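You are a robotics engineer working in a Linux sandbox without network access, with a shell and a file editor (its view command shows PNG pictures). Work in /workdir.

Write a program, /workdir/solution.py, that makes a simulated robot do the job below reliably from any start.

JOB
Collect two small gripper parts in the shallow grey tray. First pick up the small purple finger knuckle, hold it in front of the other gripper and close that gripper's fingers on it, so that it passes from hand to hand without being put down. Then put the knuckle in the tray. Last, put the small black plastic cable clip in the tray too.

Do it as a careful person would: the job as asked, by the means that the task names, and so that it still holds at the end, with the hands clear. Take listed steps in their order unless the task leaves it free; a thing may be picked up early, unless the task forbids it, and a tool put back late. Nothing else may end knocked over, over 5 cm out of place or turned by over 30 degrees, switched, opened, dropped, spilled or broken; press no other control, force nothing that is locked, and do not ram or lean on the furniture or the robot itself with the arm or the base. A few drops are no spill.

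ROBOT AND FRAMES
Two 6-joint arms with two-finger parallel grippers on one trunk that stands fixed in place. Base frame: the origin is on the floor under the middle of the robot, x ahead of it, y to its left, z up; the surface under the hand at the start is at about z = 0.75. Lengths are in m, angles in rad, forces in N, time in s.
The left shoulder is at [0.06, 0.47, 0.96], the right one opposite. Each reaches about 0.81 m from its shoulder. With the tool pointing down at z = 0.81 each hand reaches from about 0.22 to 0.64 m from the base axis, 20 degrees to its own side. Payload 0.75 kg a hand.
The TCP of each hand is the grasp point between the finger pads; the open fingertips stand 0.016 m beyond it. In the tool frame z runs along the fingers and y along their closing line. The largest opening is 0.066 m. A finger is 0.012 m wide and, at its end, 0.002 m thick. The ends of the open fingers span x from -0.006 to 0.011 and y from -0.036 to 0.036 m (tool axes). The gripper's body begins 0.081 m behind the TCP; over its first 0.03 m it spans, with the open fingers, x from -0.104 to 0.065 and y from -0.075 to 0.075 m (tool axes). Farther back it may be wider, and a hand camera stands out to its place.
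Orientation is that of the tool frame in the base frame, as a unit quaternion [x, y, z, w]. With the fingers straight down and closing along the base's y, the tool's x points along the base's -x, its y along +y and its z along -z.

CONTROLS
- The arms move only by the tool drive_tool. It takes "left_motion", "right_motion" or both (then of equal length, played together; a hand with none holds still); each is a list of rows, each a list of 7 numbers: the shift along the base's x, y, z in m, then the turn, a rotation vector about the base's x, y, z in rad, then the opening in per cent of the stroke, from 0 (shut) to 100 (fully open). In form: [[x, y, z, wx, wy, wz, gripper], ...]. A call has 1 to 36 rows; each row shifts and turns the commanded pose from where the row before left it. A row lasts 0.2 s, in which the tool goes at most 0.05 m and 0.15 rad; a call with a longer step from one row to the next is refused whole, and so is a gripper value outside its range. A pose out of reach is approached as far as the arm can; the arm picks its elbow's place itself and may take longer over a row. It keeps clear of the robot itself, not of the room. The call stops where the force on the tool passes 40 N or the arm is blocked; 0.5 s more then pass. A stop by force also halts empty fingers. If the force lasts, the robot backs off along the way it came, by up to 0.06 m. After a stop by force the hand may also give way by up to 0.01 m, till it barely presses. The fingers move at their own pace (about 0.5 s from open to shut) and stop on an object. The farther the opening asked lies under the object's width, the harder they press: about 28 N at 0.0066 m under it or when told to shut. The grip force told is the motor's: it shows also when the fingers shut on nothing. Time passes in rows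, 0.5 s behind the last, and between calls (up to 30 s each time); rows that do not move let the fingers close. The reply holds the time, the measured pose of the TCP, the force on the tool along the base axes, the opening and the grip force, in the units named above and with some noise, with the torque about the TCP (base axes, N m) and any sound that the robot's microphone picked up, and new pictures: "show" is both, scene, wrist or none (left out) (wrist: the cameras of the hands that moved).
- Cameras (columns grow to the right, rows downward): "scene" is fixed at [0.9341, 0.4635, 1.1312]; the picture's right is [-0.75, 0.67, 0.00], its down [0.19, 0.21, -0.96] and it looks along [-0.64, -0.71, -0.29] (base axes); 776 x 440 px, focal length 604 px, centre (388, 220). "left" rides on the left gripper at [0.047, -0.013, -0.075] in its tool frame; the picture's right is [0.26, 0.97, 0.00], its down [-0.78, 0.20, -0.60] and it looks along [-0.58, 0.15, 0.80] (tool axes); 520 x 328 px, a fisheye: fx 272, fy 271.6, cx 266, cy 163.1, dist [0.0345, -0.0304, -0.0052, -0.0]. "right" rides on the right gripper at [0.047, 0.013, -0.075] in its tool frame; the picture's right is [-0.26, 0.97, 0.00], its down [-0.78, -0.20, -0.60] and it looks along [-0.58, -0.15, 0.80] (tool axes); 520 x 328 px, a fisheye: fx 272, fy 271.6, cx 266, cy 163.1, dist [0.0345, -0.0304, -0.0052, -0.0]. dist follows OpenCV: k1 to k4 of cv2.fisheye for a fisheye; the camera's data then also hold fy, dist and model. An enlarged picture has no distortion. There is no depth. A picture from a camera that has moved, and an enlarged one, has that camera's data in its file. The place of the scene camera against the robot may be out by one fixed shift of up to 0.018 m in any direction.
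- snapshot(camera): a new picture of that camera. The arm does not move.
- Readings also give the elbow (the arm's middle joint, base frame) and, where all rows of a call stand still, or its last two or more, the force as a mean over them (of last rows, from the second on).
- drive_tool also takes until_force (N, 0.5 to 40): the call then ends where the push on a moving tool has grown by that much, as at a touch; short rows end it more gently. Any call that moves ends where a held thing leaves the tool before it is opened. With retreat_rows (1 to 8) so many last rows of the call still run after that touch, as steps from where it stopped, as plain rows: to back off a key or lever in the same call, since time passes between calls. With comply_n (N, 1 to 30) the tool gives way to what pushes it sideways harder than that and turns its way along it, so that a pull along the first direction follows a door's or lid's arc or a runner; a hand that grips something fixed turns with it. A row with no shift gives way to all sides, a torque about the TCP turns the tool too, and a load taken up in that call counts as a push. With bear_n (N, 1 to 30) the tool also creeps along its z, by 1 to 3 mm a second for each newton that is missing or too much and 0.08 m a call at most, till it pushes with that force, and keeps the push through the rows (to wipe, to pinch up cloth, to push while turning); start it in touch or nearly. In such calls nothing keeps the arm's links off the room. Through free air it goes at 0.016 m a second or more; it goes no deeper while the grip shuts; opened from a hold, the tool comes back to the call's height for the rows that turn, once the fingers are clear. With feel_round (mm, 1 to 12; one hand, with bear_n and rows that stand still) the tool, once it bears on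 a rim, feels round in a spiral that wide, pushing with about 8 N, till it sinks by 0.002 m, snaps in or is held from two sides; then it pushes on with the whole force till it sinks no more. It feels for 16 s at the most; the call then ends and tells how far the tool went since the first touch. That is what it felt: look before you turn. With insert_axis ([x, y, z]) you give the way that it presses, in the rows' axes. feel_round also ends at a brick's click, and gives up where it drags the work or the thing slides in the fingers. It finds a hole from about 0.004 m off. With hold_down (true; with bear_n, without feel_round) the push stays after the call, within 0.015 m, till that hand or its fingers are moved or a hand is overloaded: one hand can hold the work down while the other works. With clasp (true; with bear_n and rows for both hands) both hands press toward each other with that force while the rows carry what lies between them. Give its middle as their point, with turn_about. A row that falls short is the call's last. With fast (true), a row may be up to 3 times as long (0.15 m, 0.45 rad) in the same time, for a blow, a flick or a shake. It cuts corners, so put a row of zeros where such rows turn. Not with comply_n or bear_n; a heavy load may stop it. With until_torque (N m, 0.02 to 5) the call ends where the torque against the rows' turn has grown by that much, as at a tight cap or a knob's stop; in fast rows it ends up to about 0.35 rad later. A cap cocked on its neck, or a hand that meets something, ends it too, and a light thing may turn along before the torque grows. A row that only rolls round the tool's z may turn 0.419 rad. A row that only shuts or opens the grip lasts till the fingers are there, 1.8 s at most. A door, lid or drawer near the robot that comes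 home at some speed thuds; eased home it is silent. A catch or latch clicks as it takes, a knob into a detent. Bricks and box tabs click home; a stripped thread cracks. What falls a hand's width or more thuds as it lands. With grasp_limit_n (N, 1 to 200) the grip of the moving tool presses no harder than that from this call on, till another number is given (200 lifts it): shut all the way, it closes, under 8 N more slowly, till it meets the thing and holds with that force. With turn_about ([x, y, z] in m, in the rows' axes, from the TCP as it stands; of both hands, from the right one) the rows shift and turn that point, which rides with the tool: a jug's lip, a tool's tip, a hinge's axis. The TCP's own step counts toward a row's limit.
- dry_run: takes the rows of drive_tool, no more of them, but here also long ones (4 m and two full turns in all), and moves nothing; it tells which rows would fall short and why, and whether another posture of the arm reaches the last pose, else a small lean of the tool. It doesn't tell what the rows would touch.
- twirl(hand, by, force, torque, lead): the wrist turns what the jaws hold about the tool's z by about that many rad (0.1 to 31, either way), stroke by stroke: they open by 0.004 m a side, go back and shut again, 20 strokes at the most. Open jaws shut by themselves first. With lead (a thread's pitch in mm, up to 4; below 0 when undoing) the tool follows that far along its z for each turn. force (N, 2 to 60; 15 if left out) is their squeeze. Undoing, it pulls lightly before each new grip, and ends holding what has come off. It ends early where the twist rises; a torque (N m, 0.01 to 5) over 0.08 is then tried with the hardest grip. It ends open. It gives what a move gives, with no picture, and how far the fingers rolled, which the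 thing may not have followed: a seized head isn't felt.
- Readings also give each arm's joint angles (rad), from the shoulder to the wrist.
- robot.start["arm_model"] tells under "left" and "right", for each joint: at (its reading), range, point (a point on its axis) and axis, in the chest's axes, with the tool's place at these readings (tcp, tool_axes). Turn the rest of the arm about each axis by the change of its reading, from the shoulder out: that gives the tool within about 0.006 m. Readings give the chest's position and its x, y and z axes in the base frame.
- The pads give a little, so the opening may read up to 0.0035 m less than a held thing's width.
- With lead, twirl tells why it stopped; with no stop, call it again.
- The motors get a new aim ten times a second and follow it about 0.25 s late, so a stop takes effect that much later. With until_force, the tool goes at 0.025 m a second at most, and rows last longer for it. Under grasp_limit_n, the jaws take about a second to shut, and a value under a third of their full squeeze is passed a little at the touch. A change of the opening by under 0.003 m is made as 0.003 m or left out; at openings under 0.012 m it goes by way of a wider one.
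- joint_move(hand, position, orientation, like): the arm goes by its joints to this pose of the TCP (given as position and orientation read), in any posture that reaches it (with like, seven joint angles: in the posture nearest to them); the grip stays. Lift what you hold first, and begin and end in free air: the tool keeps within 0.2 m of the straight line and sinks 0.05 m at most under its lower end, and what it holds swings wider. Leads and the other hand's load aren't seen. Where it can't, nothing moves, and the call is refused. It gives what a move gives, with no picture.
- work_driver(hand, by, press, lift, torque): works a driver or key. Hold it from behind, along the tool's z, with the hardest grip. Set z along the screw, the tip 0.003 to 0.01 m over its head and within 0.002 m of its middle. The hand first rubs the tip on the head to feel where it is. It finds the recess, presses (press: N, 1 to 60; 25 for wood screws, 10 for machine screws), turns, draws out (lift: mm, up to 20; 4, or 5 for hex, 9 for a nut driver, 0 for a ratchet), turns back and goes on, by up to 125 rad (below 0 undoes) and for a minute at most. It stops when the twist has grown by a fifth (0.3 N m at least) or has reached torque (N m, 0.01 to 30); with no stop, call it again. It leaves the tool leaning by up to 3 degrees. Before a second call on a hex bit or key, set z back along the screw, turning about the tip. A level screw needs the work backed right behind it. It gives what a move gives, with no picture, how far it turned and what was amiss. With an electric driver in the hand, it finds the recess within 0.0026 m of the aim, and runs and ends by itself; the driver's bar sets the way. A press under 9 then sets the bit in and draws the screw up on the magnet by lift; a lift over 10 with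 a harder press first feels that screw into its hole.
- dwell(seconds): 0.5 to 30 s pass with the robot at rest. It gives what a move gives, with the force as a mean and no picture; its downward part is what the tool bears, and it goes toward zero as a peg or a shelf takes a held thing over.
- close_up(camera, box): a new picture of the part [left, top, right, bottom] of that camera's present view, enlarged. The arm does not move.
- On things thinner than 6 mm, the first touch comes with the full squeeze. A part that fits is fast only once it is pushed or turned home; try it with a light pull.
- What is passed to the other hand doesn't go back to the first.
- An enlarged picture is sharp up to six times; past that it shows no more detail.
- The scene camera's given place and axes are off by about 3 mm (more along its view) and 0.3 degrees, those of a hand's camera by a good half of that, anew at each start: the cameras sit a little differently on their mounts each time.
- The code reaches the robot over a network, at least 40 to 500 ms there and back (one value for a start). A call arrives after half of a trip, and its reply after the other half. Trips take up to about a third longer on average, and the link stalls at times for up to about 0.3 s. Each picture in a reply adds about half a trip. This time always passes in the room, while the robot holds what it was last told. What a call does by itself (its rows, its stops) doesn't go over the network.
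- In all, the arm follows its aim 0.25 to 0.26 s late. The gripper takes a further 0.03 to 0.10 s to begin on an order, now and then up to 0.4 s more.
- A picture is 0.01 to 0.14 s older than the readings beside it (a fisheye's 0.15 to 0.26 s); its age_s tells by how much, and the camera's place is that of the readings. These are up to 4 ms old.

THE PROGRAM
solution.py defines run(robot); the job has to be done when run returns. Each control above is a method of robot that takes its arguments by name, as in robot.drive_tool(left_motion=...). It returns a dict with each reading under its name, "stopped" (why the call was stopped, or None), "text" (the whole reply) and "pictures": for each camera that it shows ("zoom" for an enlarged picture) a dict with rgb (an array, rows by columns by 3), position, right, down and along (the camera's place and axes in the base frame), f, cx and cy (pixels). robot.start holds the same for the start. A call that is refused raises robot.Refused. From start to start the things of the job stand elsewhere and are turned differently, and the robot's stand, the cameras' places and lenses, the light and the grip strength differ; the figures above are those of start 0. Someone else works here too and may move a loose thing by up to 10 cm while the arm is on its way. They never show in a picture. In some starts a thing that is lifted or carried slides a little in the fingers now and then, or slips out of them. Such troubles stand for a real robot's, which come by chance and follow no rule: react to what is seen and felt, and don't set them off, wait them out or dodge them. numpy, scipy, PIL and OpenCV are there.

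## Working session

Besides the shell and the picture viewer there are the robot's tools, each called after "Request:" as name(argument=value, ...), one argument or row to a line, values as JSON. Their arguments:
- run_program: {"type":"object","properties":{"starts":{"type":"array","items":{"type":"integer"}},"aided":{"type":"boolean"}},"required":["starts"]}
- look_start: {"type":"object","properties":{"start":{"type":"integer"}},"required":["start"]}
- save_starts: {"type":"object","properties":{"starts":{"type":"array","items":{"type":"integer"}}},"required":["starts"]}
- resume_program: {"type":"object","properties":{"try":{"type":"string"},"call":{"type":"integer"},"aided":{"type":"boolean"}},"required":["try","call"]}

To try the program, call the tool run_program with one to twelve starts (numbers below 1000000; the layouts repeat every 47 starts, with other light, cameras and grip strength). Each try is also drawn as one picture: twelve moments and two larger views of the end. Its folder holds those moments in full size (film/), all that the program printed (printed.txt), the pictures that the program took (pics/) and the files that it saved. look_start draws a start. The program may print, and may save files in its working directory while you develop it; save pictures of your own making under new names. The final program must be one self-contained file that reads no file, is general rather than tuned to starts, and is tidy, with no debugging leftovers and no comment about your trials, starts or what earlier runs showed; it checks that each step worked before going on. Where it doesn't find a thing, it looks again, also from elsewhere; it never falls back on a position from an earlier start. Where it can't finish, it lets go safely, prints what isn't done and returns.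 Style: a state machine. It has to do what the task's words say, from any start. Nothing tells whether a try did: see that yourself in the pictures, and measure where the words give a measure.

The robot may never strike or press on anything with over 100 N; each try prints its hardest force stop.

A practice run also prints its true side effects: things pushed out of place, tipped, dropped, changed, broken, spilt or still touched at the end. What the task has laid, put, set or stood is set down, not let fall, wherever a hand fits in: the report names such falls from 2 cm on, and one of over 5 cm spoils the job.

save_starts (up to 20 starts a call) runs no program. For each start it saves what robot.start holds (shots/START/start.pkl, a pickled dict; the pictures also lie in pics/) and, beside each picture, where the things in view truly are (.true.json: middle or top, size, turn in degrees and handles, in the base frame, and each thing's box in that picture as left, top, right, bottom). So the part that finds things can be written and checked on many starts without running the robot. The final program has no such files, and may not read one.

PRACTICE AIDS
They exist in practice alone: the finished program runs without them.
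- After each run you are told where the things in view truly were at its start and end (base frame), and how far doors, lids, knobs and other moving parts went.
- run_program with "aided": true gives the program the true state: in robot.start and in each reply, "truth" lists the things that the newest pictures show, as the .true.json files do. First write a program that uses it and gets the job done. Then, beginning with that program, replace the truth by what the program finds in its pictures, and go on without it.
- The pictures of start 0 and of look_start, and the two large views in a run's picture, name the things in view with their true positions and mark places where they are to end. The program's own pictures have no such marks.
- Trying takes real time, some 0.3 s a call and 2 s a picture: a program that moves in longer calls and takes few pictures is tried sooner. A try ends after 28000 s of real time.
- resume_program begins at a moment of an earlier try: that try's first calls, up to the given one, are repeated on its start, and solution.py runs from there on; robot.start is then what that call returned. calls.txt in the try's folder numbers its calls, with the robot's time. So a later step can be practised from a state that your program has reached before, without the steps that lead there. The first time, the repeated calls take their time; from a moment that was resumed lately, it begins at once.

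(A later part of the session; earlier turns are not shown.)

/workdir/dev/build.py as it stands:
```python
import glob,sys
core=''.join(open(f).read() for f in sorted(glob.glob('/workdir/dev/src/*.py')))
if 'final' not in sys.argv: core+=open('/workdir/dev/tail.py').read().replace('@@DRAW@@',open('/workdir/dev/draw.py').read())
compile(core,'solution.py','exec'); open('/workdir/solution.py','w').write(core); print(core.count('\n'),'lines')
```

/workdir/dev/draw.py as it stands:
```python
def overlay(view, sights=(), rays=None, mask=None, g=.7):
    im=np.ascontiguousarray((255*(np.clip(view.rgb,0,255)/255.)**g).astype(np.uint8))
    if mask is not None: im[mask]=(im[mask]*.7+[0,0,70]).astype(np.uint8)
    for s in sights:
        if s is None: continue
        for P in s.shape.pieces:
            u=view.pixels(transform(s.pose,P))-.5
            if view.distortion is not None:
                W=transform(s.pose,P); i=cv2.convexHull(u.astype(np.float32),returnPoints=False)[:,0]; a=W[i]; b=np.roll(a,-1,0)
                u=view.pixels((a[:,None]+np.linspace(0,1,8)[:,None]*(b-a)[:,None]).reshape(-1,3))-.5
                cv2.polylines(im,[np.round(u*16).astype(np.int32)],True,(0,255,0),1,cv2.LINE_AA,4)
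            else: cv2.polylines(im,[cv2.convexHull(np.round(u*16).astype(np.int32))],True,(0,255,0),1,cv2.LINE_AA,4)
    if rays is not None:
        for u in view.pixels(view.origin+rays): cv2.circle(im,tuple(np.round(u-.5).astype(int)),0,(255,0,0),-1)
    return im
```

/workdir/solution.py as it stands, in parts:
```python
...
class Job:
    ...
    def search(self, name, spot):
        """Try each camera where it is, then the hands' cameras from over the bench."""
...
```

```bash
cd /workdir; for r in 012_start29 012_start36 013_start39 013_start40 013_start45 014_start31 014_start34 014_start46; do echo "== $r"; cat runs/$r/printed.txt | uniq -c | cut -c1-150; done
```

```text
== 012_start29
      1 practice drop B
      1 hand_over: the knuckle is no longer where it was
      1 practice drop G
      1 place_knuckle: the part has slipped from the right hand
      1 practice drop E
      1 place_clip: the part has slipped from the right hand
      3 pick_clip: the cable clip is nowhere to be seen
      1 Done: the knuckle has passed from hand to hand, and it and the clip lie in the tray.
== 012_start36
      1 practice drop B
      1 hand_over: the knuckle is no longer where it was
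      1 practice drop C
      1 place_knuckle: the part has slipped from the right hand
      7 pick_knuckle: the right hand cannot get at the knuckle
      1 Not done: putting the knuckle in the tray; putting the cable clip in the tray
== 013_start39
      1 practice drop T
      1 pick_knuckle: the part has slipped from the left hand
      6 pick_knuckle: the knuckle is nowhere to be seen
      1 Not done: passing the knuckle from hand to hand; putting the knuckle in the tray; putting the cable clip in the tray
== 013_start40
      1 practice drop T
      1 pick_knuckle: the part has slipped from the left hand
      6 pick_knuckle: the knuckle is nowhere to be seen
      1 Not done: passing the knuckle from hand to hand; putting the knuckle in the tray; putting the cable clip in the tray
== 013_start45
      1 practice drop T
      1 pick_knuckle: the part has slipped from the left hand
      1 practice drop T
      1 pick_clip: the part has slipped from the right hand
      1 practice drop T
      1 pick_clip: the part has slipped from the right hand
      2 pick_clip: the right arm was stopped: stopped in row 3 (right hand): the force on the tool passed its limit at 40 N (the readings are from aft
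      3 pick_clip: the right arm was stopped: stopped in row 4 (right hand): the force on the tool passed its limit at 40 N (the readings are from aft
      1 Not done: putting the cable clip in the tray
== 014_start31
      1 practice faults {'H', 'J'}
      3 hand_over: practice: not seen
      1 hand_over: the knuckle sits badly for the other hand, and is taken anew
      7 place_clip: practice: tray hidden
      1 Not done: putting the cable clip in the tray
== 014_start34
      1 practice faults {'I'}
      7 place_knuckle: practice: tray hidden
      1 Not done: putting the knuckle in the tray; putting the cable clip in the tray
== 014_start46
      1 practice faults {'J', 'H'}
      3 hand_over: practice: not seen
      1 hand_over: the knuckle sits badly for the other hand, and is taken anew
      7 place_clip: practice: tray hidden
      1 Not done: putting the cable clip in the tray
```

```bash
cd /workdir/dev; cp -r src src_v7; python build.py final; cd ..; awk 'length>120{print FILENAME": "FNR}' solution.py; python -m pyflakes solution.py 2>&1 | head; python - <<'EOF'
import ast,re,collections
src=open('/workdir/solution.py').read(); tree=ast.parse(src)
names=[n.name for n in ast.walk(tree) if isinstance(n,(ast.FunctionDef,ast.ClassDef))]
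names+=[t.id for n in tree.body if isinstance(n,ast.Assign) for x in n.targets for t in ast.walk(x) if isinstance(t,ast.Name)]
print('used once:',[n for n in set(names) if len(re.findall(r'\b'+n+r'\b',src))<2])
print([l for l in src.split('\n') if re.search(r'truth|open\(|pickle|practice|debug|trial|\bstart \d',l)])
EOF
sed -n '/^class Job/,/# Looking for things/p' solution.py; sed -n '/# Handling things/,/def take/p' solution.py; tail -24 solution.py
```

```text
1303 lines
python3.13: No module named pyflakes
used once: ['__post_init__']
[]
class Job:
    """Each state is the method of its name, and returns the state that follows."""

    TRIES = 7  # Setbacks that one state may have.
    RELAY = 30  # The cost of having one hand bring a part into the other's reach.
    LOOKOUTS = [(0.39, 0.08), (0.56, 0.02), (0.32, -0.06), (0.55, -0.12), (0.36, 0.24), (0.54, 0.18)]

    def __init__(self, robot):
        self.robot = robot
        readings = dict(robot.start)
        self.arms = {side: Arm(robot, side, readings) for side in ("left", "right")}
        self.eyes = Eyes(robot, self.arms)
        self.giver, self.receiver = self.arms["left"], self.arms["right"]
        self.carrier = self.receiver  # The arm that last took a part toward the tray.
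        self.tray = None
        self.passed = False
        self.baffled = {}  # For a part, by name: the arm that could not get at it, or to the tray with it.
        self.released = set()  # The names of the parts that were last let go on the tray's floor.
        self.stored = {}  # For each part seen in the tray, by name: where, from the tray.
        self.state = State.SURVEY
        self.setbacks = Counter()

    def run(self):
        while self.state is not State.DONE:
            try:
                self.state = getattr(self, self.state.value)()
            except (Setback, self.robot.Refused) as trouble:
                print(f"{self.state.value}: {trouble}")
                self.setbacks[self.state] += 1
                self.state = State.RECOVER if self.failures < self.TRIES else State.GIVE_UP

    @property
    def failures(self):
        return self.setbacks[self.state]

    def vary(self, *ways):
        """One of the ways to do a thing: the first, and the next after each setback of this state."""
        return ways[self.failures % len(ways)]

    # The states

    def survey(self):
        for arm in self.arms.values():
            if arm.swung_out:
                arm.park()
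            self.eyes.calibrate(arm)
        self.locate_tray()
        return State.PICK_KNUCKLE

    def pick_knuckle(self):
        if self.passed:
            if self.may_stay(KNUCKLE):
                return State.PICK_CLIP
            self.pick(self.receiver, KNUCKLE, self.locate(KNUCKLE))
            return State.PLACE_KNUCKLE
        knuckle = self.locate(KNUCKLE)
        self.giver = min(self.arms.values(), key=lambda arm: self.effort(arm, KNUCKLE, knuckle))
        self.receiver = self.other(self.giver)
        self.pick(self.giver, KNUCKLE, knuckle, True)
        return State.HAND_OVER

    def hand_over(self):
        giver, receiver = self.giver, self.receiver
        if self.handicap(receiver, giver.held) > self.RELAY:
            self.put_back(giver)
            raise Setback(f"the knuckle is set down for the {receiver.side} hand to begin with")
        grip = self.present()
        knuckle = replace(giver.held, pose=giver.pose @ giver.held.pose)
        receiver.gap = FULL_GAP
        receiver.travel(knuckle.pose @ grip @ LOOK_BACK)
        self.eyes.calibrate(receiver)
        knuckle = (self.eyes.follow(receiver, KNUCKLE, knuckle, HELD, 0.045)
                   or self.eyes.follow(receiver, KNUCKLE, knuckle, HELD, 0.08))
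        if not knuckle:
            raise Setback(f"the {receiver.side} hand does not see the knuckle")
        self.take(receiver, KNUCKLE, knuckle, grip, HELD)

        giver.held = None
        giver.grip(knuckle.shape.size[1] + PLAY)
        if receiver.shut_on_nothing:
            raise Setback("the knuckle has not stayed in the other hand")
        self.passed = True
        giver.back_off(0.06)
        giver.gap = FULL_GAP
        giver.park()
        return State.PLACE_KNUCKLE

    def place_knuckle(self):
        self.place(self.receiver, KNUCKLE)
        return State.PICK_CLIP

    def pick_clip(self):
        if self.may_stay(CLIP):
            return State.CHECK
        clip = self.locate(CLIP)
        arm = min(self.arms.values(), key=lambda arm: self.effort(arm, CLIP, clip) + 2 * (arm is not self.carrier))
        self.pick(arm, CLIP, clip)
        return State.PLACE_CLIP

    def place_clip(self):
        arm = self.carrier
        if arm is self.baffled.get(CLIP.name) or self.handicap(arm, arm.held) > self.RELAY:
            self.put_back(arm)
            self.carrier = self.other(arm)
            raise Setback(f"the clip is set down for the {self.carrier.side} hand to take to the tray")
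        self.place(arm, CLIP)
        return State.CHECK

    def check(self):
        for part in KNUCKLE, CLIP:
            if not self.lies_in_tray(part):
                raise Setback(f"the {part.name} is not seen in the tray")
        for arm in self.arms.values():
            arm.park()
        print("Done: the knuckle has passed from hand to hand, and it and the clip lie in the tray.")
        return State.DONE

    def recover(self):
        """Draw empty and blocked hands back, and go on from what is held and what lies in the tray."""
        for arm in self.arms.values():
            if arm.shut_on_nothing:
                arm.held = None
        for arm in self.empty_first():
            if not arm.held and arm.gap < FULL_GAP:
                arm.grip(max(arm.gap, 0.028))
                arm.back_off(0.05)
                arm.grip(FULL_GAP)
            if arm.blocked or self.other(arm).held:
                arm.park()
        if self.tray is None:
            return State.SURVEY
        if KNUCKLE.name in self.stored:
            return State.PLACE_CLIP if self.carrier.held else State.PICK_CLIP
        if self.receiver.held:
            self.passed = True
            return State.PLACE_KNUCKLE
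        return State.HAND_OVER if self.giver.held else State.PICK_KNUCKLE

    def give_up(self):
        """Set down what is held, draw the hands back and tell what is left."""
        for arm in self.empty_first():
            for _ in range(3):
                try:
                    if arm.held:
                        self.put_back(arm)
                    arm.gap = FULL_GAP
                    arm.park()
                    break
                except (Setback, self.robot.Refused) as trouble:
                    print(f"give_up: {trouble}")
        undone = [] if self.passed else ["passing the knuckle from hand to hand"]
        missing = [part for part in (KNUCKLE, CLIP) if part.name not in self.stored]
        undone += [f"putting the {part.name} in the tray" for part in missing]
        print("Not done:", "; ".join(undone or ["the last check, with the hands clear"]))
        return State.DONE

    # Looking for things
    # Handling things

    def handicap(self, arm, sighting):
        """How much harder it is for this arm than for the other to put the part in the tray."""
        held = replace(sighting, pose=inverse(DOWN))
        own, others = (plan_place(each, self.tray, held, self.stored.values())[0] for each in (arm, self.other(arm)))
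        return max(own - others, 0)

    def effort(self, arm, part, sighting):
        """The cost of bringing the part to the tray, if this arm is the one to pick it up."""
        for_hand_over = part is KNUCKLE
        handicap = self.handicap(self.other(arm) if for_hand_over else arm, sighting)
        return (plan_grip(arm, sighting, self.tray, self.stored.values(), for_hand_over)[0]
                + min(handicap, self.RELAY) + TOO_HARD * (arm is self.baffled.get(part.name)))

    def pick(self, arm, part, sighting, for_hand_over=False):
        self.other(arm).park()
        arm.gap = FULL_GAP
        for looks in range(4):
            cost, grip = plan_grip(arm, sighting, self.tray, self.stored.values(), for_hand_over)
            lookout = sighting.pose @ grip @ LOOK_BACK
            if looks and cost > TOO_HARD:
                self.baffled[part.name] = arm
                raise Setback(f"the {arm.side} hand cannot get at the {part.name}")
            if looks and arm.is_near(lookout, 0.04, 0.5):
                break
            arm.travel(lookout)
            self.eyes.calibrate(arm)
            sighting = (part.recognise(self.eyes.zoom(arm.side, sighting.middle, 0.045), sighting.middle)
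                        or self.eyes.find(arm.side, part))
            if not sighting:
                raise Setback(f"the {part.name} is not where it was seen")
            if self.near_tray(sighting):
                self.tray = (recognise_tray(self.eyes.look(arm.side), self.tray) or self.tray).on_table()
        else:
            raise Setback(f"the {part.name} does not keep its place")
        self.take(arm, part, sighting, grip, LYING)
        self.carrier = arm
        self.baffled.pop(part.name, None)
        self.released.discard(part.name)
        arm.lift(0.04)

    def take(self, arm, part, sighting, grip, slack):
    def set_down(self, arm, pose):
        arm.move(pose, 5 * MM, 0.008)
        width, arm.held = arm.width, None
        arm.grip(width + PLAY)
        arm.lift(0.04)
        arm.grip(FULL_GAP)

    def put_back(self, arm):
        """Set what the hand holds down on a bare spot of the bench, in reach of both hands."""
        other = self.other(arm)
        other.park()
        arm.park()
        view = self.eyes.look("scene")
        spots = grid(np.arange(0.34, 0.5, 0.02), np.arange(-0.3, 0.31, 0.02), TABLE_Z)
        cluttered = ~view.sample(~grow(~view.wood(), 25), view.pixels(spots))
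        remote = np.minimum(other.strain(other.leaning(spots, 15 * DEG)), 10) + length(spots[:, :2] - (0.4, 0)) / 0.1
        poses = lowest_on(TABLE_Z + MM, arm.leaning(spots, 15 * DEG), np.vstack([arm.held_points(), np.zeros(3)]))
        pose = cheapest(arm.strain(poses) + 30 * cluttered + remote, poses)[1]
        arm.travel(arm.above(pose, 0.04))
        self.set_down(arm, pose)


def run(robot):
    Job(robot).run()
```

Request:
run_program(
  starts=[944890,209832,773908,297476,970131,18778,469422,238458,717133,655127,941702,835998],
)

```text
start 944890: the program ran to its end; ended at 171 s after 82 calls; force stops 0; side effects: none; picture: runs/029_start944890/film.png
truly, at the start (base frame, m): small purple finger knuckle middle [0.275, 0.135, 0.756], turned 97.0 degrees; parts tray middle [0.611, -0.116, 0.76], turned 5.0 degrees; black cable clip middle [0.36, 0.028, 0.755], turned 126.0 degrees; large stepper motor shaft middle [0.296, -0.233, 0.809], turned to 0.0 degrees (shut 0.0, open 360.0); large stepper motor middle [0.295, -0.229, 0.775], turned 110.0 degrees; brown prototype board middle [0.35, -0.161, 0.752], turned 59.0 degrees; yellow motor strap middle [0.348, -0.237, 0.752], turned 63.0 degrees; boom signal wire middle [0.535, -0.433, 0.98]; boom servo wire middle [0.547, -0.438, 0.966]; camera head middle [0.643, -0.364, 1.034], turned to 0.0 degrees (shut 0.0, open 40.0); lens focus ring middle [0.672, -0.327, 1.041], turned to 0.0 degrees (shut 0.0, open 120.0); press lever middle [0.616, 0.43, 1.031], turned to -0.0 degrees (shut 0.0, open 125.0); boom video cable middle [0.581, -0.444, 0.98]; camera head lead middle [0.626, -0.412, 1.01]; boom forearm middle [0.517, -0.508, 1.056], turned to 0.0 degrees (shut 0.0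, open 25.0); boom turntable middle [0.557, -0.449, 0.852], turned to -0.0 degrees (shut 0.0, open 20.0)
truly, at the end (base frame, m): small purple finger knuckle middle [0.628, -0.106, 0.76], turned -147.0 degrees; parts tray middle [0.611, -0.116, 0.76], turned 5.0 degrees; black cable clip middle [0.594, -0.118, 0.759], turned -138.0 degrees; large stepper motor shaft middle [0.296, -0.233, 0.809], turned to 0.0 degrees (shut 0.0, open 360.0); large stepper motor middle [0.295, -0.229, 0.775], turned 110.0 degrees; boom signal wire middle [0.535, -0.433, 0.98]; yellow motor strap middle [0.348, -0.237, 0.752], turned 63.0 degrees; boom servo wire middle [0.547, -0.438, 0.966]; boom forearm middle [0.517, -0.508, 1.056], turned to 0.0 degrees (shut 0.0, open 25.0); boom upper link middle [0.512, -0.539, 0.987], turned to -0.0 degrees (shut 0.0, open 20.0); boom video cable middle [0.581, -0.444, 0.98]; brown prototype board middle [0.35, -0.161, 0.752], turned 59.0 degrees; boom turntable middle [0.557, -0.449, 0.852], turned to -0.0 degrees (shut 0.0, open 20.0); press lever middle [0.616, 0.43, 1.031], turned to -0.0 degrees (shut 0.0, open 125.0); camera head lead middle [0.626, -0.412, 1.01]; camera head middle [0.643, -0.364, 1.034], turned to 0.0 degrees (shut 0.0, open 40.0)
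truly, parts that move: large stepper motor shaft turns from 0 (shut) to 360 (open) degrees: 0 at the start, 0 to 0 on the way, 0 at the end; camera head turns from 0 (shut) to 40 (open) degrees: 0 at the start, 0 to 0 on the way, 0 at the end; lens focus ring turns from 0 (shut) to 120 (open) degrees: 0 at the start, 0 to 0 on the way, 0 at the end; press lever turns from 0 (shut) to 125 (open) degrees: -0 at the start, -0 to -0 on the way, -0 at the end; boom forearm turns from 0 (shut) to 25 (open) degrees: 0 at the start, 0 to 0 on the way, 0 at the end; boom turntable turns from 0 (shut) to 20 (open) degrees: -0 at the start, -0 to -0 on the way, -0 at the end; boom upper link turns from 0 (shut) to 20 (open) degrees: -0 at the start, -0 to -0 on the way, -0 at the end; press ram slides from 0 (shut) to 34 (open) mm: 0 at the start, 0 to 0 on the way, 0 at the end
Done: the knuckle has passed from hand to hand, and it and the clip lie in the tray.

start 209832: the program ran to its end; ended at 170 s after 78 calls; force stops 0; side effects: none; picture: runs/029_start209832/film.png
truly, at the start (base frame, m): small purple finger knuckle middle [0.288, 0.01, 0.756], turned -155.0 degrees; parts tray middle [0.512, -0.04, 0.76], turned -129.0 degrees; black cable clip middle [0.352, -0.161, 0.755], turned -30.0 degrees; large stepper motor shaft middle [0.296, -0.283, 0.809], turned to 0.0 degrees (shut 0.0, open 360.0); large stepper motor middle [0.295, -0.279, 0.775], turned 110.0 degrees; brown prototype board middle [0.35, -0.211, 0.752], turned 59.0 degrees; yellow motor strap middle [0.348, -0.287, 0.752], turned 63.0 degrees; camera head middle [0.643, -0.414, 1.034], turned to 0.0 degrees (shut 0.0, open 40.0); lens focus ring middle [0.672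, -0.377, 1.041], turned to 0.0 degrees (shut 0.0, open 120.0); boom video cable middle [0.581, -0.494, 0.98]; camera head lead middle [0.627, -0.462, 1.01]; boom forearm middle [0.517, -0.558, 1.056], turned to 0.0 degrees (shut 0.0, open 25.0); boom turntable middle [0.557, -0.499, 0.852], turned to -0.0 degrees (shut 0.0, open 20.0); boom upper link middle [0.512, -0.589, 0.987], turned to -0.0 degrees (shut 0.0, open 20.0)
truly, at the end (base frame, m): small purple finger knuckle middle [0.53, -0.021, 0.76], turned 52.0 degrees; parts tray middle [0.512, -0.04, 0.76], turned -129.0 degrees; black cable clip middle [0.486, -0.075, 0.759], turned 35.0 degrees; large stepper motor shaft middle [0.296, -0.283, 0.809], turned to 0.0 degrees (shut 0.0, open 360.0); large stepper motor middle [0.295, -0.279, 0.775], turned 110.0 degrees; yellow motor strap middle [0.348, -0.287, 0.752], turned 63.0 degrees; brown prototype board middle [0.35, -0.211, 0.752], turned 59.0 degrees; boom signal wire middle [0.535, -0.483, 0.98]; boom servo wire middle [0.547, -0.488, 0.966]; boom forearm middle [0.517, -0.558, 1.056], turned to 0.0 degrees (shut 0.0, open 25.0); boom video cable middle [0.581, -0.494, 0.98]; boom upper link middle [0.512, -0.589, 0.987], turned to -0.0 degrees (shut 0.0, open 20.0); boom turntable middle [0.557, -0.499, 0.852], turned to -0.0 degrees (shut 0.0, open 20.0); camera head middle [0.643, -0.414, 1.034], turned to 0.0 degrees (shut 0.0, open 40.0); lens focus ring middle [0.672, -0.377, 1.041], turned to 0.0 degrees (shut 0.0, open 120.0); press ram middle [0.69, 0.34, 0.903], slid to 0.0 (shut 0.0, open 0.034)
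truly, parts that move: large stepper motor shaft turns from 0 (shut) to 360 (open) degrees: 0 at the start, 0 to 0 on the way, 0 at the end; camera head turns from 0 (shut) to 40 (open) degrees: 0 at the start, 0 to 0 on the way, 0 at the end; lens focus ring turns from 0 (shut) to 120 (open) degrees: 0 at the start, 0 to 0 on the way, 0 at the end; boom forearm turns from 0 (shut) to 25 (open) degrees: 0 at the start, 0 to 0 on the way, 0 at the end; boom turntable turns from 0 (shut) to 20 (open) degrees: -0 at the start, -0 to -0 on the way, -0 at the end; boom upper link turns from 0 (shut) to 20 (open) degrees: -0 at the start, -0 to -0 on the way, -0 at the end; press ram slides from 0 (shut) to 34 (open) mm: 0 at the start, 0 to 0 on the way, 0 at the end
Done: the knuckle has passed from hand to hand, and it and the clip lie in the tray.

start 773908: the program ran to its end; ended at 152 s after 89 calls; force stops 0; side effects: none; picture: runs/029_start773908/film.png
truly, at the start (base frame, m): small purple finger knuckle middle [0.34, 0.075, 0.756], turned 174.0 degrees; parts tray middle [0.527, -0.034, 0.76], turned 143.0 degrees; black cable clip middle [0.307, -0.057, 0.755], turned 120.0 degrees; large stepper motor shaft middle [0.296, -0.233, 0.809], turned to 0.0 degrees (shut 0.0, open 360.0); large stepper motor middle [0.295, -0.229, 0.775], turned 110.0 degrees; brown prototype board middle [0.35, -0.162, 0.752], turned 59.0 degrees; yellow motor strap middle [0.348, -0.238, 0.752], turned 63.0 degrees; boom signal wire middle [0.535, -0.433, 0.98]; boom servo wire middle [0.547, -0.438, 0.966]; camera head middle [0.643, -0.364, 1.034], turned to 0.0 degrees (shut 0.0, open 40.0); lens focus ring middle [0.672, -0.327, 1.041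], turned to 0.0 degrees (shut 0.0, open 120.0); boom video cable middle [0.581, -0.444, 0.98]; boom forearm middle [0.517, -0.508, 1.056], turned to 0.0 degrees (shut 0.0, open 25.0); boom turntable middle [0.557, -0.449, 0.852], turned to -0.0 degrees (shut 0.0, open 20.0)
truly, at the end (base frame, m): small purple finger knuckle middle [0.548, -0.056, 0.76], turned 50.0 degrees; parts tray middle [0.527, -0.034, 0.76], turned 143.0 degrees; black cable clip middle [0.497, -0.032, 0.759], turned 44.0 degrees; large stepper motor shaft middle [0.296, -0.233, 0.809], turned to 0.0 degrees (shut 0.0, open 360.0); large stepper motor middle [0.295, -0.229, 0.775], turned 110.0 degrees; boom signal wire middle [0.535, -0.433, 0.98]; yellow motor strap middle [0.348, -0.238, 0.752], turned 63.0 degrees; boom servo wire middle [0.547, -0.438, 0.966]; boom forearm middle [0.517, -0.508, 1.056], turned to 0.0 degrees (shut 0.0, open 25.0); brown prototype board middle [0.35, -0.162, 0.752], turned 59.0 degrees; boom upper link middle [0.512, -0.539, 0.987], turned to -0.0 degrees (shut 0.0, open 20.0); boom video cable middle [0.581, -0.444, 0.98]; boom turntable middle [0.557, -0.449, 0.852], turned to -0.0 degrees (shut 0.0, open 20.0); camera head middle [0.643, -0.364, 1.034], turned to 0.0 degrees (shut 0.0, open 40.0); lens focus ring middle [0.672, -0.327, 1.041], turned to 0.0 degrees (shut 0.0, open 120.0); black base cable middle [0.548, -0.535, 0.781]
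truly, parts that move: large stepper motor shaft turns from 0 (shut) to 360 (open) degrees: 0 at the start, 0 to 0 on the way, 0 at the end; camera head turns from 0 (shut) to 40 (open) degrees: 0 at the start, 0 to 0 on the way, 0 at the end; lens focus ring turns from 0 (shut) to 120 (open) degrees: 0 at the start, 0 to 0 on the way, 0 at the end; boom forearm turns from 0 (shut) to 25 (open) degrees: 0 at the start, 0 to 0 on the way, 0 at the end; boom turntable turns from 0 (shut) to 20 (open) degrees: -0 at the start, -0 to -0 on the way, -0 at the end; boom upper link turns from 0 (shut) to 20 (open) degrees: -0 at the start, -0 to -0 on the way, -0 at the end; press ram slides from 0 (shut) to 34 (open) mm: 0 at the start, 0 to 0 on the way, 0 at the end
pick_clip: the cable clip is no longer where it was
Done: the knuckle has passed from hand to hand, and it and the clip lie in the tray.

start 297476: the program ran to its end; ended at 164 s after 97 calls; force stops 0; side effects: none; picture: runs/029_start297476/film.png
truly, at the start (base frame, m): small purple finger knuckle middle [0.405, -0.073, 0.756], turned -144.0 degrees; parts tray middle [0.647, -0.128, 0.76], turned 73.0 degrees; black cable clip middle [0.316, -0.189, 0.755], turned 36.0 degrees; boom signal wire middle [0.585, -0.483, 0.98]; boom servo wire middle [0.597, -0.488, 0.966]; boom video cable middle [0.631, -0.494, 0.98]; boom forearm middle [0.567, -0.558, 1.056], turned to 0.0 degrees (shut 0.0, open 25.0); large stepper motor shaft middle [0.346, -0.283, 0.809], turned to 0.0 degrees (shut 0.0, open 360.0); camera head lead middle [0.676, -0.462, 1.01]; boom upper link middle [0.562, -0.589, 0.987], turned to -0.0 degrees (shut 0.0, open 20.0); camera head middle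 [0.693, -0.414, 1.034], turned to 0.0 degrees (shut 0.0, open 40.0); boom turntable middle [0.607, -0.499, 0.852], turned to -0.0 degrees (shut 0.0, open 20.0); large stepper motor middle [0.345, -0.279, 0.775], turned 110.0 degrees; yellow motor strap middle [0.398, -0.288, 0.752], turned 63.0 degrees; lens focus ring middle [0.722, -0.377, 1.041], turned to 0.0 degrees (shut 0.0, open 120.0); brown prototype board middle [0.4, -0.212, 0.752], turned 59.0 degrees
truly, at the end (base frame, m): small purple finger knuckle middle [0.648, -0.1, 0.76], turned -176.0 degrees; parts tray middle [0.647, -0.128, 0.76], turned 73.0 degrees; black cable clip middle [0.618, -0.163, 0.759], turned 27.0 degrees; large stepper motor shaft middle [0.346, -0.283, 0.809], turned to 0.0 degrees (shut 0.0, open 360.0); large stepper motor middle [0.345, -0.279, 0.775], turned 110.0 degrees; yellow motor strap middle [0.398, -0.288, 0.752], turned 63.0 degrees; brown prototype board middle [0.4, -0.212, 0.752], turned 59.0 degrees; boom signal wire middle [0.585, -0.483, 0.98]; boom servo wire middle [0.597, -0.488, 0.966]; boom forearm middle [0.567, -0.558, 1.056], turned to 0.0 degrees (shut 0.0, open 25.0); press lever middle [0.666, 0.38, 1.031], turned to -0.0 degrees (shut 0.0, open 125.0); boom upper link middle [0.562, -0.589, 0.987], turned to -0.0 degrees (shut 0.0, open 20.0); boom video cable middle [0.631, -0.494, 0.98]; boom turntable middle [0.607, -0.499, 0.852], turned to -0.0 degrees (shut 0.0, open 20.0); camera head lead middle [0.676, -0.462, 1.01]; camera head middle [0.693, -0.414, 1.034], turned to 0.0 degrees (shut 0.0, open 40.0)
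truly, parts that move: boom forearm turns from 0 (shut) to 25 (open) degrees: 0 at the start, 0 to 0 on the way, 0 at the end; large stepper motor shaft turns from 0 (shut) to 360 (open) degrees: 0 at the start, 0 to 0 on the way, 0 at the end; boom upper link turns from 0 (shut) to 20 (open) degrees: -0 at the start, -0 to -0 on the way, -0 at the end; camera head turns from 0 (shut) to 40 (open) degrees: 0 at the start, 0 to 0 on the way, 0 at the end; boom turntable turns from 0 (shut) to 20 (open) degrees: -0 at the start, -0 to -0 on the way, -0 at the end; lens focus ring turns from 0 (shut) to 120 (open) degrees: 0 at the start, 0 to 0 on the way, 0 at the end; press lever turns from 0 (shut) to 125 (open) degrees: -0 at the start, -0 to -0 on the way, -0 at the end; press ram slides from 0 (shut) to 34 (open) mm: 0 at the start, 0 to 0 on the way, 0 at the end
Done: the knuckle has passed from hand to hand, and it and the clip lie in the tray.

start 970131: the program ran to its end; ended at 149 s after 93 calls; force stops 0; side effects: none; picture: runs/029_start970131/film.png
truly, at the start (base frame, m): small purple finger knuckle middle [0.412, -0.055, 0.756], turned 43.0 degrees; parts tray middle [0.586, -0.235, 0.76], turned 135.0 degrees; black cable clip middle [0.334, -0.128, 0.755], turned 171.0 degrees; boom signal wire middle [0.585, -0.433, 0.98]; boom servo wire middle [0.597, -0.438, 0.966]; boom forearm middle [0.567, -0.508, 1.056], turned to 0.0 degrees (shut 0.0, open 25.0); large stepper motor shaft middle [0.346, -0.233, 0.809], turned to 0.0 degrees (shut 0.0, open 360.0); boom upper link middle [0.562, -0.539, 0.987], turned to -0.0 degrees (shut 0.0, open 20.0); boom video cable middle [0.631, -0.444, 0.98]; large stepper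 motor middle [0.345, -0.229, 0.775], turned 110.0 degrees; yellow motor strap middle [0.398, -0.238, 0.752], turned 63.0 degrees; boom turntable middle [0.607, -0.449, 0.852], turned to -0.0 degrees (shut 0.0, open 20.0); camera head lead middle [0.676, -0.412, 1.01]; camera head middle [0.693, -0.364, 1.034], turned to 0.0 degrees (shut 0.0, open 40.0); brown prototype board middle [0.4, -0.162, 0.752], turned 59.0 degrees; lens focus ring middle [0.722, -0.327, 1.041], turned to 0.0 degrees (shut 0.0, open 120.0)
truly, at the end (base frame, m): small purple finger knuckle middle [0.616, -0.256, 0.76], turned 31.0 degrees; parts tray middle [0.586, -0.235, 0.76], turned 135.0 degrees; black cable clip middle [0.563, -0.226, 0.759], turned -154.0 degrees; large stepper motor shaft middle [0.346, -0.233, 0.809], turned to 0.0 degrees (shut 0.0, open 360.0); large stepper motor middle [0.345, -0.229, 0.775], turned 110.0 degrees; yellow motor strap middle [0.398, -0.238, 0.752], turned 63.0 degrees; boom signal wire middle [0.585, -0.433, 0.98]; brown prototype board middle [0.4, -0.162, 0.752], turned 59.0 degrees; boom servo wire middle [0.597, -0.438, 0.966]; boom forearm middle [0.567, -0.508, 1.056], turned to 0.0 degrees (shut 0.0, open 25.0); boom upper link middle [0.562, -0.539, 0.987], turned to -0.0 degrees (shut 0.0, open 20.0); boom video cable middle [0.631, -0.444, 0.98]; boom turntable middle [0.607, -0.449, 0.852], turned to -0.0 degrees (shut 0.0, open 20.0); camera head lead middle [0.676, -0.412, 1.01]; camera head middle [0.693, -0.364, 1.034], turned to 0.0 degrees (shut 0.0, open 40.0); grey motor cable middle [0.619, -0.546, 0.816]
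truly, parts that move: boom forearm turns from 0 (shut) to 25 (open) degrees: 0 at the start, 0 to 0 on the way, 0 at the end; large stepper motor shaft turns from 0 (shut) to 360 (open) degrees: 0 at the start, 0 to 0 on the way, 0 at the end; boom upper link turns from 0 (shut) to 20 (open) degrees: -0 at the start, -0 to -0 on the way, -0 at the end; boom turntable turns from 0 (shut) to 20 (open) degrees: -0 at the start, -0 to -0 on the way, -0 at the end; camera head turns from 0 (shut) to 40 (open) degrees: 0 at the start, 0 to 0 on the way, 0 at the end; lens focus ring turns from 0 (shut) to 120 (open) degrees: 0 at the start, 0 to 0 on the way, 0 at the end
Done: the knuckle has passed from hand to hand, and it and the clip lie in the tray.

start 18778: the program ran to its end; ended at 134 s after 76 calls; force stops 0; side effects: none; picture: runs/029_start18778/film.png
truly, at the start (base frame, m): small purple finger knuckle middle [0.289, -0.01, 0.756], turned -83.0 degrees; parts tray middle [0.62, -0.203, 0.76], turned 80.0 degrees; black cable clip middle [0.354, -0.063, 0.755], turned 86.0 degrees; large stepper motor shaft middle [0.296, -0.283, 0.809], turned to 0.0 degrees (shut 0.0, open 360.0); large stepper motor middle [0.295, -0.279, 0.775], turned 110.0 degrees; brown prototype board middle [0.35, -0.211, 0.752], turned 59.0 degrees; yellow motor strap middle [0.348, -0.287, 0.752], turned 63.0 degrees; boom signal wire middle [0.535, -0.483, 0.98]; boom servo wire middle [0.547, -0.488, 0.966]; camera head middle [0.643, -0.414, 1.034], turned to 0.0 degrees (shut 0.0, open 40.0); lens focus ring middle [0.672, -0.377, 1.041], turned to 0.0 degrees (shut 0.0, open 120.0); boom video cable middle [0.581, -0.494, 0.98]; boom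 forearm middle [0.517, -0.558, 1.056], turned to 0.0 degrees (shut 0.0, open 25.0); camera head lead middle [0.627, -0.462, 1.01]; boom upper link middle [0.512, -0.589, 0.987], turned to -0.0 degrees (shut 0.0, open 20.0); press lever middle [0.616, 0.38, 1.031], turned to -0.0 degrees (shut 0.0, open 125.0)
truly, at the end (base frame, m): small purple finger knuckle middle [0.624, -0.236, 0.76], turned 21.0 degrees; parts tray middle [0.62, -0.203, 0.76], turned 80.0 degrees; black cable clip middle [0.615, -0.177, 0.759], turned 27.0 degrees; large stepper motor shaft middle [0.296, -0.283, 0.809], turned to 0.0 degrees (shut 0.0, open 360.0); large stepper motor middle [0.295, -0.279, 0.775], turned 110.0 degrees; yellow motor strap middle [0.348, -0.287, 0.752], turned 63.0 degrees; brown prototype board middle [0.35, -0.211, 0.752], turned 59.0 degrees; boom signal wire middle [0.535, -0.483, 0.98]; boom servo wire middle [0.547, -0.488, 0.966]; press lever middle [0.616, 0.38, 1.031], turned to -0.0 degrees (shut 0.0, open 125.0); boom forearm middle [0.517, -0.558, 1.056], turned to 0.0 degrees (shut 0.0, open 25.0); boom video cable middle [0.581, -0.494, 0.98]; boom upper link middle [0.512, -0.589, 0.987], turned to -0.0 degrees (shut 0.0, open 20.0); boom turntable middle [0.557, -0.499, 0.852], turned to -0.0 degrees (shut 0.0, open 20.0); camera head lead middle [0.627, -0.462, 1.01]; camera head middle [0.643, -0.414, 1.034], turned to 0.0 degrees (shut 0.0, open 40.0)
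truly, parts that move: large stepper motor shaft turns from 0 (shut) to 360 (open) degrees: 0 at the start, 0 to 0 on the way, 0 at the end; camera head turns from 0 (shut) to 40 (open) degrees: 0 at the start, 0 to 0 on the way, 0 at the end; lens focus ring turns from 0 (shut) to 120 (open) degrees: 0 at the start, 0 to 0 on the way, 0 at the end; boom forearm turns from 0 (shut) to 25 (open) degrees: 0 at the start, 0 to 0 on the way, 0 at the end; boom upper link turns from 0 (shut) to 20 (open) degrees: -0 at the start, -0 to -0 on the way, -0 at the end; press lever turns from 0 (shut) to 125 (open) degrees: -0 at the start, -0 to -0 on the way, -0 at the end; boom turntable turns from 0 (shut) to 20 (open) degrees: -0 at the start, -0 to -0 on the way, -0 at the end; press ram slides from 0 (shut) to 34 (open) mm: 0 at the start, 0 to 0 on the way, 0 at the end
Done: the knuckle has passed from hand to hand, and it and the clip lie in the tray.

start 469422: the program ran to its end; ended at 159 s after 85 calls; force stops 0; side effects: none; picture: runs/029_start469422/film.png
truly, at the start (base frame, m): small purple finger knuckle middle [0.308, -0.047, 0.756], turned -177.0 degrees; parts tray middle [0.54, -0.106, 0.76], turned 82.0 degrees; black cable clip middle [0.437, -0.123, 0.755], turned -66.0 degrees; large stepper motor shaft middle [0.296, -0.283, 0.809], turned to 0.0 degrees (shut 0.0, open 360.0); large stepper motor middle [0.295, -0.279, 0.775], turned 110.0 degrees; brown prototype board middle [0.35, -0.212, 0.752], turned 59.0 degrees; yellow motor strap middle [0.348, -0.288, 0.752], turned 63.0 degrees; boom signal wire middle [0.535, -0.483, 0.98]; boom servo wire middle [0.547, -0.488, 0.966]; camera head middle [0.643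, -0.414, 1.034], turned to 0.0 degrees (shut 0.0, open 40.0); boom video cable middle [0.581, -0.494, 0.98]; lens focus ring middle [0.672, -0.377, 1.041], turned to 0.0 degrees (shut 0.0, open 120.0); camera head lead middle [0.626, -0.462, 1.01]; boom turntable middle [0.557, -0.499, 0.852], turned to -0.0 degrees (shut 0.0, open 20.0); boom forearm middle [0.517, -0.558, 1.056], turned to 0.0 degrees (shut 0.0, open 25.0); boom upper link middle [0.512, -0.589, 0.987], turned to -0.0 degrees (shut 0.0, open 20.0)
truly, at the end (base frame, m): small purple finger knuckle middle [0.551, -0.067, 0.76], turned 37.0 degrees; parts tray middle [0.54, -0.107, 0.76], turned 82.0 degrees; black cable clip middle [0.537, -0.129, 0.759], turned -142.0 degrees; large stepper motor shaft middle [0.296, -0.283, 0.809], turned to 0.0 degrees (shut 0.0, open 360.0); large stepper motor middle [0.295, -0.279, 0.775], turned 110.0 degrees; yellow motor strap middle [0.348, -0.288, 0.752], turned 63.0 degrees; boom signal wire middle [0.535, -0.483, 0.98]; brown prototype board middle [0.35, -0.212, 0.752], turned 59.0 degrees; boom servo wire middle [0.547, -0.488, 0.966]; boom forearm middle [0.517, -0.558, 1.056], turned to 0.0 degrees (shut 0.0, open 25.0); press lever middle [0.616, 0.38, 1.031], turned to -0.0 degrees (shut 0.0, open 125.0); boom video cable middle [0.581, -0.494, 0.98]; boom upper link middle [0.512, -0.589, 0.987], turned to -0.0 degrees (shut 0.0, open 20.0); boom turntable middle [0.557, -0.499, 0.852], turned to -0.0 degrees (shut 0.0, open 20.0); camera head middle [0.643, -0.414, 1.034], turned to 0.0 degrees (shut 0.0, open 40.0); lens focus ring middle [0.672, -0.377, 1.041], turned to 0.0 degrees (shut 0.0, open 120.0)
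truly, parts that move: large stepper motor shaft turns from 0 (shut) to 360 (open) degrees: 0 at the start, 0 to 0 on the way, 0 at the end; camera head turns from 0 (shut) to 40 (open) degrees: 0 at the start, 0 to 0 on the way, 0 at the end; lens focus ring turns from 0 (shut) to 120 (open) degrees: 0 at the start, 0 to 0 on the way, 0 at the end; boom turntable turns from 0 (shut) to 20 (open) degrees: -0 at the start, -0 to -0 on the way, -0 at the end; boom forearm turns from 0 (shut) to 25 (open) degrees: 0 at the start, 0 to 0 on the way, 0 at the end; boom upper link turns from 0 (shut) to 20 (open) degrees: -0 at the start, -0 to -0 on the way, -0 at the end; press ram slides from 0 (shut) to 34 (open) mm: 0 at the start, 0 to 0 on the way, 0 at the end; press lever turns from 0 (shut) to 125 (open) degrees: -0 at the start, -0 to -0 on the way, -0 at the end
Done: the knuckle has passed from hand to hand, and it and the clip lie in the tray.

start 238458: the program ran to its end; ended at 160 s after 84 calls; force stops 0; side effects: none; picture: runs/029_start238458/film.png
truly, at the start (base frame, m): small purple finger knuckle middle [0.358, 0.129, 0.756], turned -109.0 degrees; parts tray middle [0.508, -0.176, 0.76], turned -125.0 degrees; black cable clip middle [0.427, -0.038, 0.755], turned 119.0 degrees; boom signal wire middle [0.535, -0.383, 0.98]; large stepper motor shaft middle [0.296, -0.183, 0.809], turned to 0.0 degrees (shut 0.0, open 360.0); boom servo wire middle [0.547, -0.388, 0.966]; boom forearm middle [0.517, -0.458, 1.056], turned to 0.0 degrees (shut 0.0, open 25.0); boom video cable middle [0.581, -0.394, 0.98]; large stepper motor middle [0.295, -0.179, 0.775], turned 110.0 degrees; camera head middle [0.643, -0.314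, 1.034], turned to 0.0 degrees (shut 0.0, open 40.0); camera head lead middle [0.626, -0.362, 1.01]; brown prototype board middle [0.35, -0.112, 0.752], turned 59.0 degrees; yellow motor strap middle [0.348, -0.188, 0.752], turned 63.0 degrees; lens focus ring middle [0.672, -0.277, 1.041], turned to 0.0 degrees (shut 0.0, open 120.0); boom upper link middle [0.512, -0.489, 0.987], turned to -0.0 degrees (shut 0.0, open 20.0); boom turntable middle [0.557, -0.399, 0.852], turned to -0.0 degrees (shut 0.0, open 20.0)
truly, at the end (base frame, m): small purple finger knuckle middle [0.532, -0.151, 0.76], turned 43.0 degrees; parts tray middle [0.508, -0.176, 0.76], turned -125.0 degrees; black cable clip middle [0.498, -0.187, 0.759], turned -148.0 degrees; boom signal wire middle [0.535, -0.383, 0.98]; large stepper motor shaft middle [0.296, -0.183, 0.809], turned to 0.0 degrees (shut 0.0, open 360.0); boom servo wire middle [0.547, -0.388, 0.966]; boom forearm middle [0.517, -0.458, 1.056], turned to 0.0 degrees (shut 0.0, open 25.0); boom upper link middle [0.512, -0.489, 0.987], turned to -0.0 degrees (shut 0.0, open 20.0); large stepper motor middle [0.295, -0.179, 0.775], turned 110.0 degrees; boom video cable middle [0.581, -0.394, 0.98]; yellow motor strap middle [0.348, -0.188, 0.752], turned 63.0 degrees; boom turntable middle [0.557, -0.399, 0.852], turned to -0.0 degrees (shut 0.0, open 20.0); camera head lead middle [0.626, -0.362, 1.01]; brown prototype board middle [0.35, -0.112, 0.752], turned 59.0 degrees; camera head middle [0.643, -0.314, 1.034], turned to 0.0 degrees (shut 0.0, open 40.0); grey motor cable middle [0.569, -0.496, 0.816]
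truly, parts that move: large stepper motor shaft turns from 0 (shut) to 360 (open) degrees: 0 at the start, 0 to 0 on the way, 0 at the end; boom forearm turns from 0 (shut) to 25 (open) degrees: 0 at the start, 0 to 0 on the way, 0 at the end; camera head turns from 0 (shut) to 40 (open) degrees: 0 at the start, 0 to 0 on the way, 0 at the end; lens focus ring turns from 0 (shut) to 120 (open) degrees: 0 at the start, 0 to 0 on the way, 0 at the end; boom upper link turns from 0 (shut) to 20 (open) degrees: -0 at the start, -0 to -0 on the way, -0 at the end; boom turntable turns from 0 (shut) to 20 (open) degrees: -0 at the start, -0 to -0 on the way, -0 at the end; press lever turns from 0 (shut) to 125 (open) degrees: -0 at the start, -0 to -0 on the way, -0 at the end
Done: the knuckle has passed from hand to hand, and it and the clip lie in the tray.

start 717133: the program ran to its end; ended at 121 s after 74 calls; force stops 0; side effects: none; picture: runs/029_start717133/film.png
truly, at the start (base frame, m): small purple finger knuckle middle [0.289, 0.106, 0.756], turned 104.0 degrees; parts tray middle [0.511, -0.2, 0.76], turned -70.0 degrees; black cable clip middle [0.285, -0.114, 0.755], turned -165.0 degrees; boom signal wire middle [0.535, -0.433, 0.98]; boom servo wire middle [0.547, -0.438, 0.966]; camera head middle [0.643, -0.364, 1.034], turned to 0.0 degrees (shut 0.0, open 40.0); boom video cable middle [0.581, -0.444, 0.98]; camera head lead middle [0.626, -0.412, 1.01]; lens focus ring middle [0.672, -0.327, 1.041], turned to 0.0 degrees (shut 0.0, open 120.0); large stepper motor shaft middle [0.296, -0.233, 0.809], turned to 0.0 degrees (shut 0.0, open 360.0); boom forearm middle [0.517, -0.508, 1.056], turned to 0.0 degrees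 (shut 0.0, open 25.0); boom turntable middle [0.557, -0.449, 0.852], turned to -0.0 degrees (shut 0.0, open 20.0); yellow motor strap middle [0.348, -0.238, 0.752], turned 63.0 degrees; large stepper motor middle [0.295, -0.229, 0.775], turned 110.0 degrees; boom upper link middle [0.512, -0.539, 0.987], turned to -0.0 degrees (shut 0.0, open 20.0); brown prototype board middle [0.35, -0.162, 0.752], turned 59.0 degrees
truly, at the end (base frame, m): small purple finger knuckle middle [0.522, -0.221, 0.76], turned 24.0 degrees; parts tray middle [0.511, -0.2, 0.76], turned -70.0 degrees; black cable clip middle [0.491, -0.173, 0.759], turned -142.0 degrees; large stepper motor shaft middle [0.296, -0.233, 0.809], turned to 0.0 degrees (shut 0.0, open 360.0); large stepper motor middle [0.295, -0.229, 0.775], turned 110.0 degrees; boom signal wire middle [0.535, -0.433, 0.98]; yellow motor strap middle [0.348, -0.238, 0.752], turned 63.0 degrees; boom servo wire middle [0.547, -0.438, 0.966]; boom forearm middle [0.517, -0.508, 1.056], turned to 0.0 degrees (shut 0.0, open 25.0); boom upper link middle [0.512, -0.539, 0.987], turned to -0.0 degrees (shut 0.0, open 20.0); brown prototype board middle [0.35, -0.162, 0.752], turned 59.0 degrees; boom video cable middle [0.581, -0.444, 0.98]; boom turntable middle [0.557, -0.449, 0.852], turned to -0.0 degrees (shut 0.0, open 20.0); press lever middle [0.616, 0.43, 1.031], turned to -0.0 degrees (shut 0.0, open 125.0); camera head lead middle [0.626, -0.412, 1.01]; camera head middle [0.643, -0.364, 1.034], turned to 0.0 degrees (shut 0.0, open 40.0)
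truly, parts that move: camera head turns from 0 (shut) to 40 (open) degrees: 0 at the start, 0 to 0 on the way, 0 at the end; lens focus ring turns from 0 (shut) to 120 (open) degrees: 0 at the start, 0 to 0 on the way, 0 at the end; large stepper motor shaft turns from 0 (shut) to 360 (open) degrees: 0 at the start, 0 to 0 on the way, 0 at the end; boom forearm turns from 0 (shut) to 25 (open) degrees: 0 at the start, 0 to 0 on the way, 0 at the end; boom turntable turns from 0 (shut) to 20 (open) degrees: -0 at the start, -0 to -0 on the way, -0 at the end; boom upper link turns from 0 (shut) to 20 (open) degrees: -0 at the start, -0 to -0 on the way, -0 at the end; press lever turns from 0 (shut) to 125 (open) degrees: -0 at the start, -0 to -0 on the way, -0 at the end
Done: the knuckle has passed from hand to hand, and it and the clip lie in the tray.

start 655127: the program ran to its end; ended at 141 s after 84 calls; force stops 0; side effects: none; picture: runs/029_start655127/film.png
truly, at the start (base frame, m): small purple finger knuckle middle [0.494, 0.199, 0.756], turned 141.0 degrees; parts tray middle [0.584, -0.037, 0.76], turned -88.0 degrees; black cable clip middle [0.489, -0.128, 0.755], turned -133.0 degrees; large stepper motor shaft middle [0.346, -0.233, 0.809], turned to 0.0 degrees (shut 0.0, open 360.0); large stepper motor middle [0.345, -0.229, 0.775], turned 110.0 degrees; brown prototype board middle [0.4, -0.162, 0.752], turned 59.0 degrees; yellow motor strap middle [0.398, -0.238, 0.752], turned 63.0 degrees; boom signal wire middle [0.585, -0.433, 0.98]; boom servo wire middle [0.597, -0.438, 0.966]; camera head middle [0.693, -0.364, 1.034], turned to 0.0 degrees (shut 0.0, open 40.0); boom video cable middle [0.631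, -0.444, 0.98]; lens focus ring middle [0.722, -0.327, 1.041], turned to 0.0 degrees (shut 0.0, open 120.0); boom forearm middle [0.567, -0.508, 1.056], turned to 0.0 degrees (shut 0.0, open 25.0); press lever middle [0.666, 0.43, 1.031], turned to -0.0 degrees (shut 0.0, open 125.0)
truly, at the end (base frame, m): small purple finger knuckle middle [0.581, -0.017, 0.76], turned -175.0 degrees; parts tray middle [0.584, -0.037, 0.76], turned -88.0 degrees; black cable clip middle [0.584, -0.069, 0.759], turned -117.0 degrees; large stepper motor shaft middle [0.346, -0.233, 0.809], turned to 0.0 degrees (shut 0.0, open 360.0); large stepper motor middle [0.345, -0.229, 0.775], turned 110.0 degrees; yellow motor strap middle [0.398, -0.238, 0.752], turned 63.0 degrees; brown prototype board middle [0.4, -0.162, 0.752], turned 59.0 degrees; boom forearm middle [0.567, -0.508, 1.056], turned to 0.0 degrees (shut 0.0, open 25.0); boom upper link middle [0.562, -0.539, 0.987], turned to -0.0 degrees (shut 0.0, open 20.0); boom turntable middle [0.607, -0.449, 0.852], turned to -0.0 degrees (shut 0.0, open 20.0); press lever middle [0.666, 0.43, 1.031], turned to -0.0 degrees (shut 0.0, open 125.0); camera head middle [0.693, -0.364, 1.034], turned to 0.0 degrees (shut 0.0, open 40.0); lens focus ring middle [0.722, -0.327, 1.041], turned to 0.0 degrees (shut 0.0, open 120.0)
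truly, parts that move: large stepper motor shaft turns from 0 (shut) to 360 (open) degrees: 0 at the start, 0 to 0 on the way, 0 at the end; camera head turns from 0 (shut) to 40 (open) degrees: 0 at the start, 0 to 0 on the way, 0 at the end; lens focus ring turns from 0 (shut) to 120 (open) degrees: 0 at the start, 0 to 0 on the way, 0 at the end; boom forearm turns from 0 (shut) to 25 (open) degrees: 0 at the start, 0 to 0 on the way, 0 at the end; press lever turns from 0 (shut) to 125 (open) degrees: -0 at the start, -0 to -0 on the way, -0 at the end; boom upper link turns from 0 (shut) to 20 (open) degrees: -0 at the start, -0 to -0 on the way, -0 at the end; boom turntable turns from 0 (shut) to 20 (open) degrees: -0 at the start, -0 to -0 on the way, -0 at the end; press ram slides from 0 (shut) to 34 (open) mm: 0 at the start, 0 to 0 on the way, 0 at the end
Done: the knuckle has passed from hand to hand, and it and the clip lie in the tray.

start 941702: the program ran to its end; ended at 159 s after 95 calls; force stops 0; side effects: none; picture: runs/029_start941702/film.png
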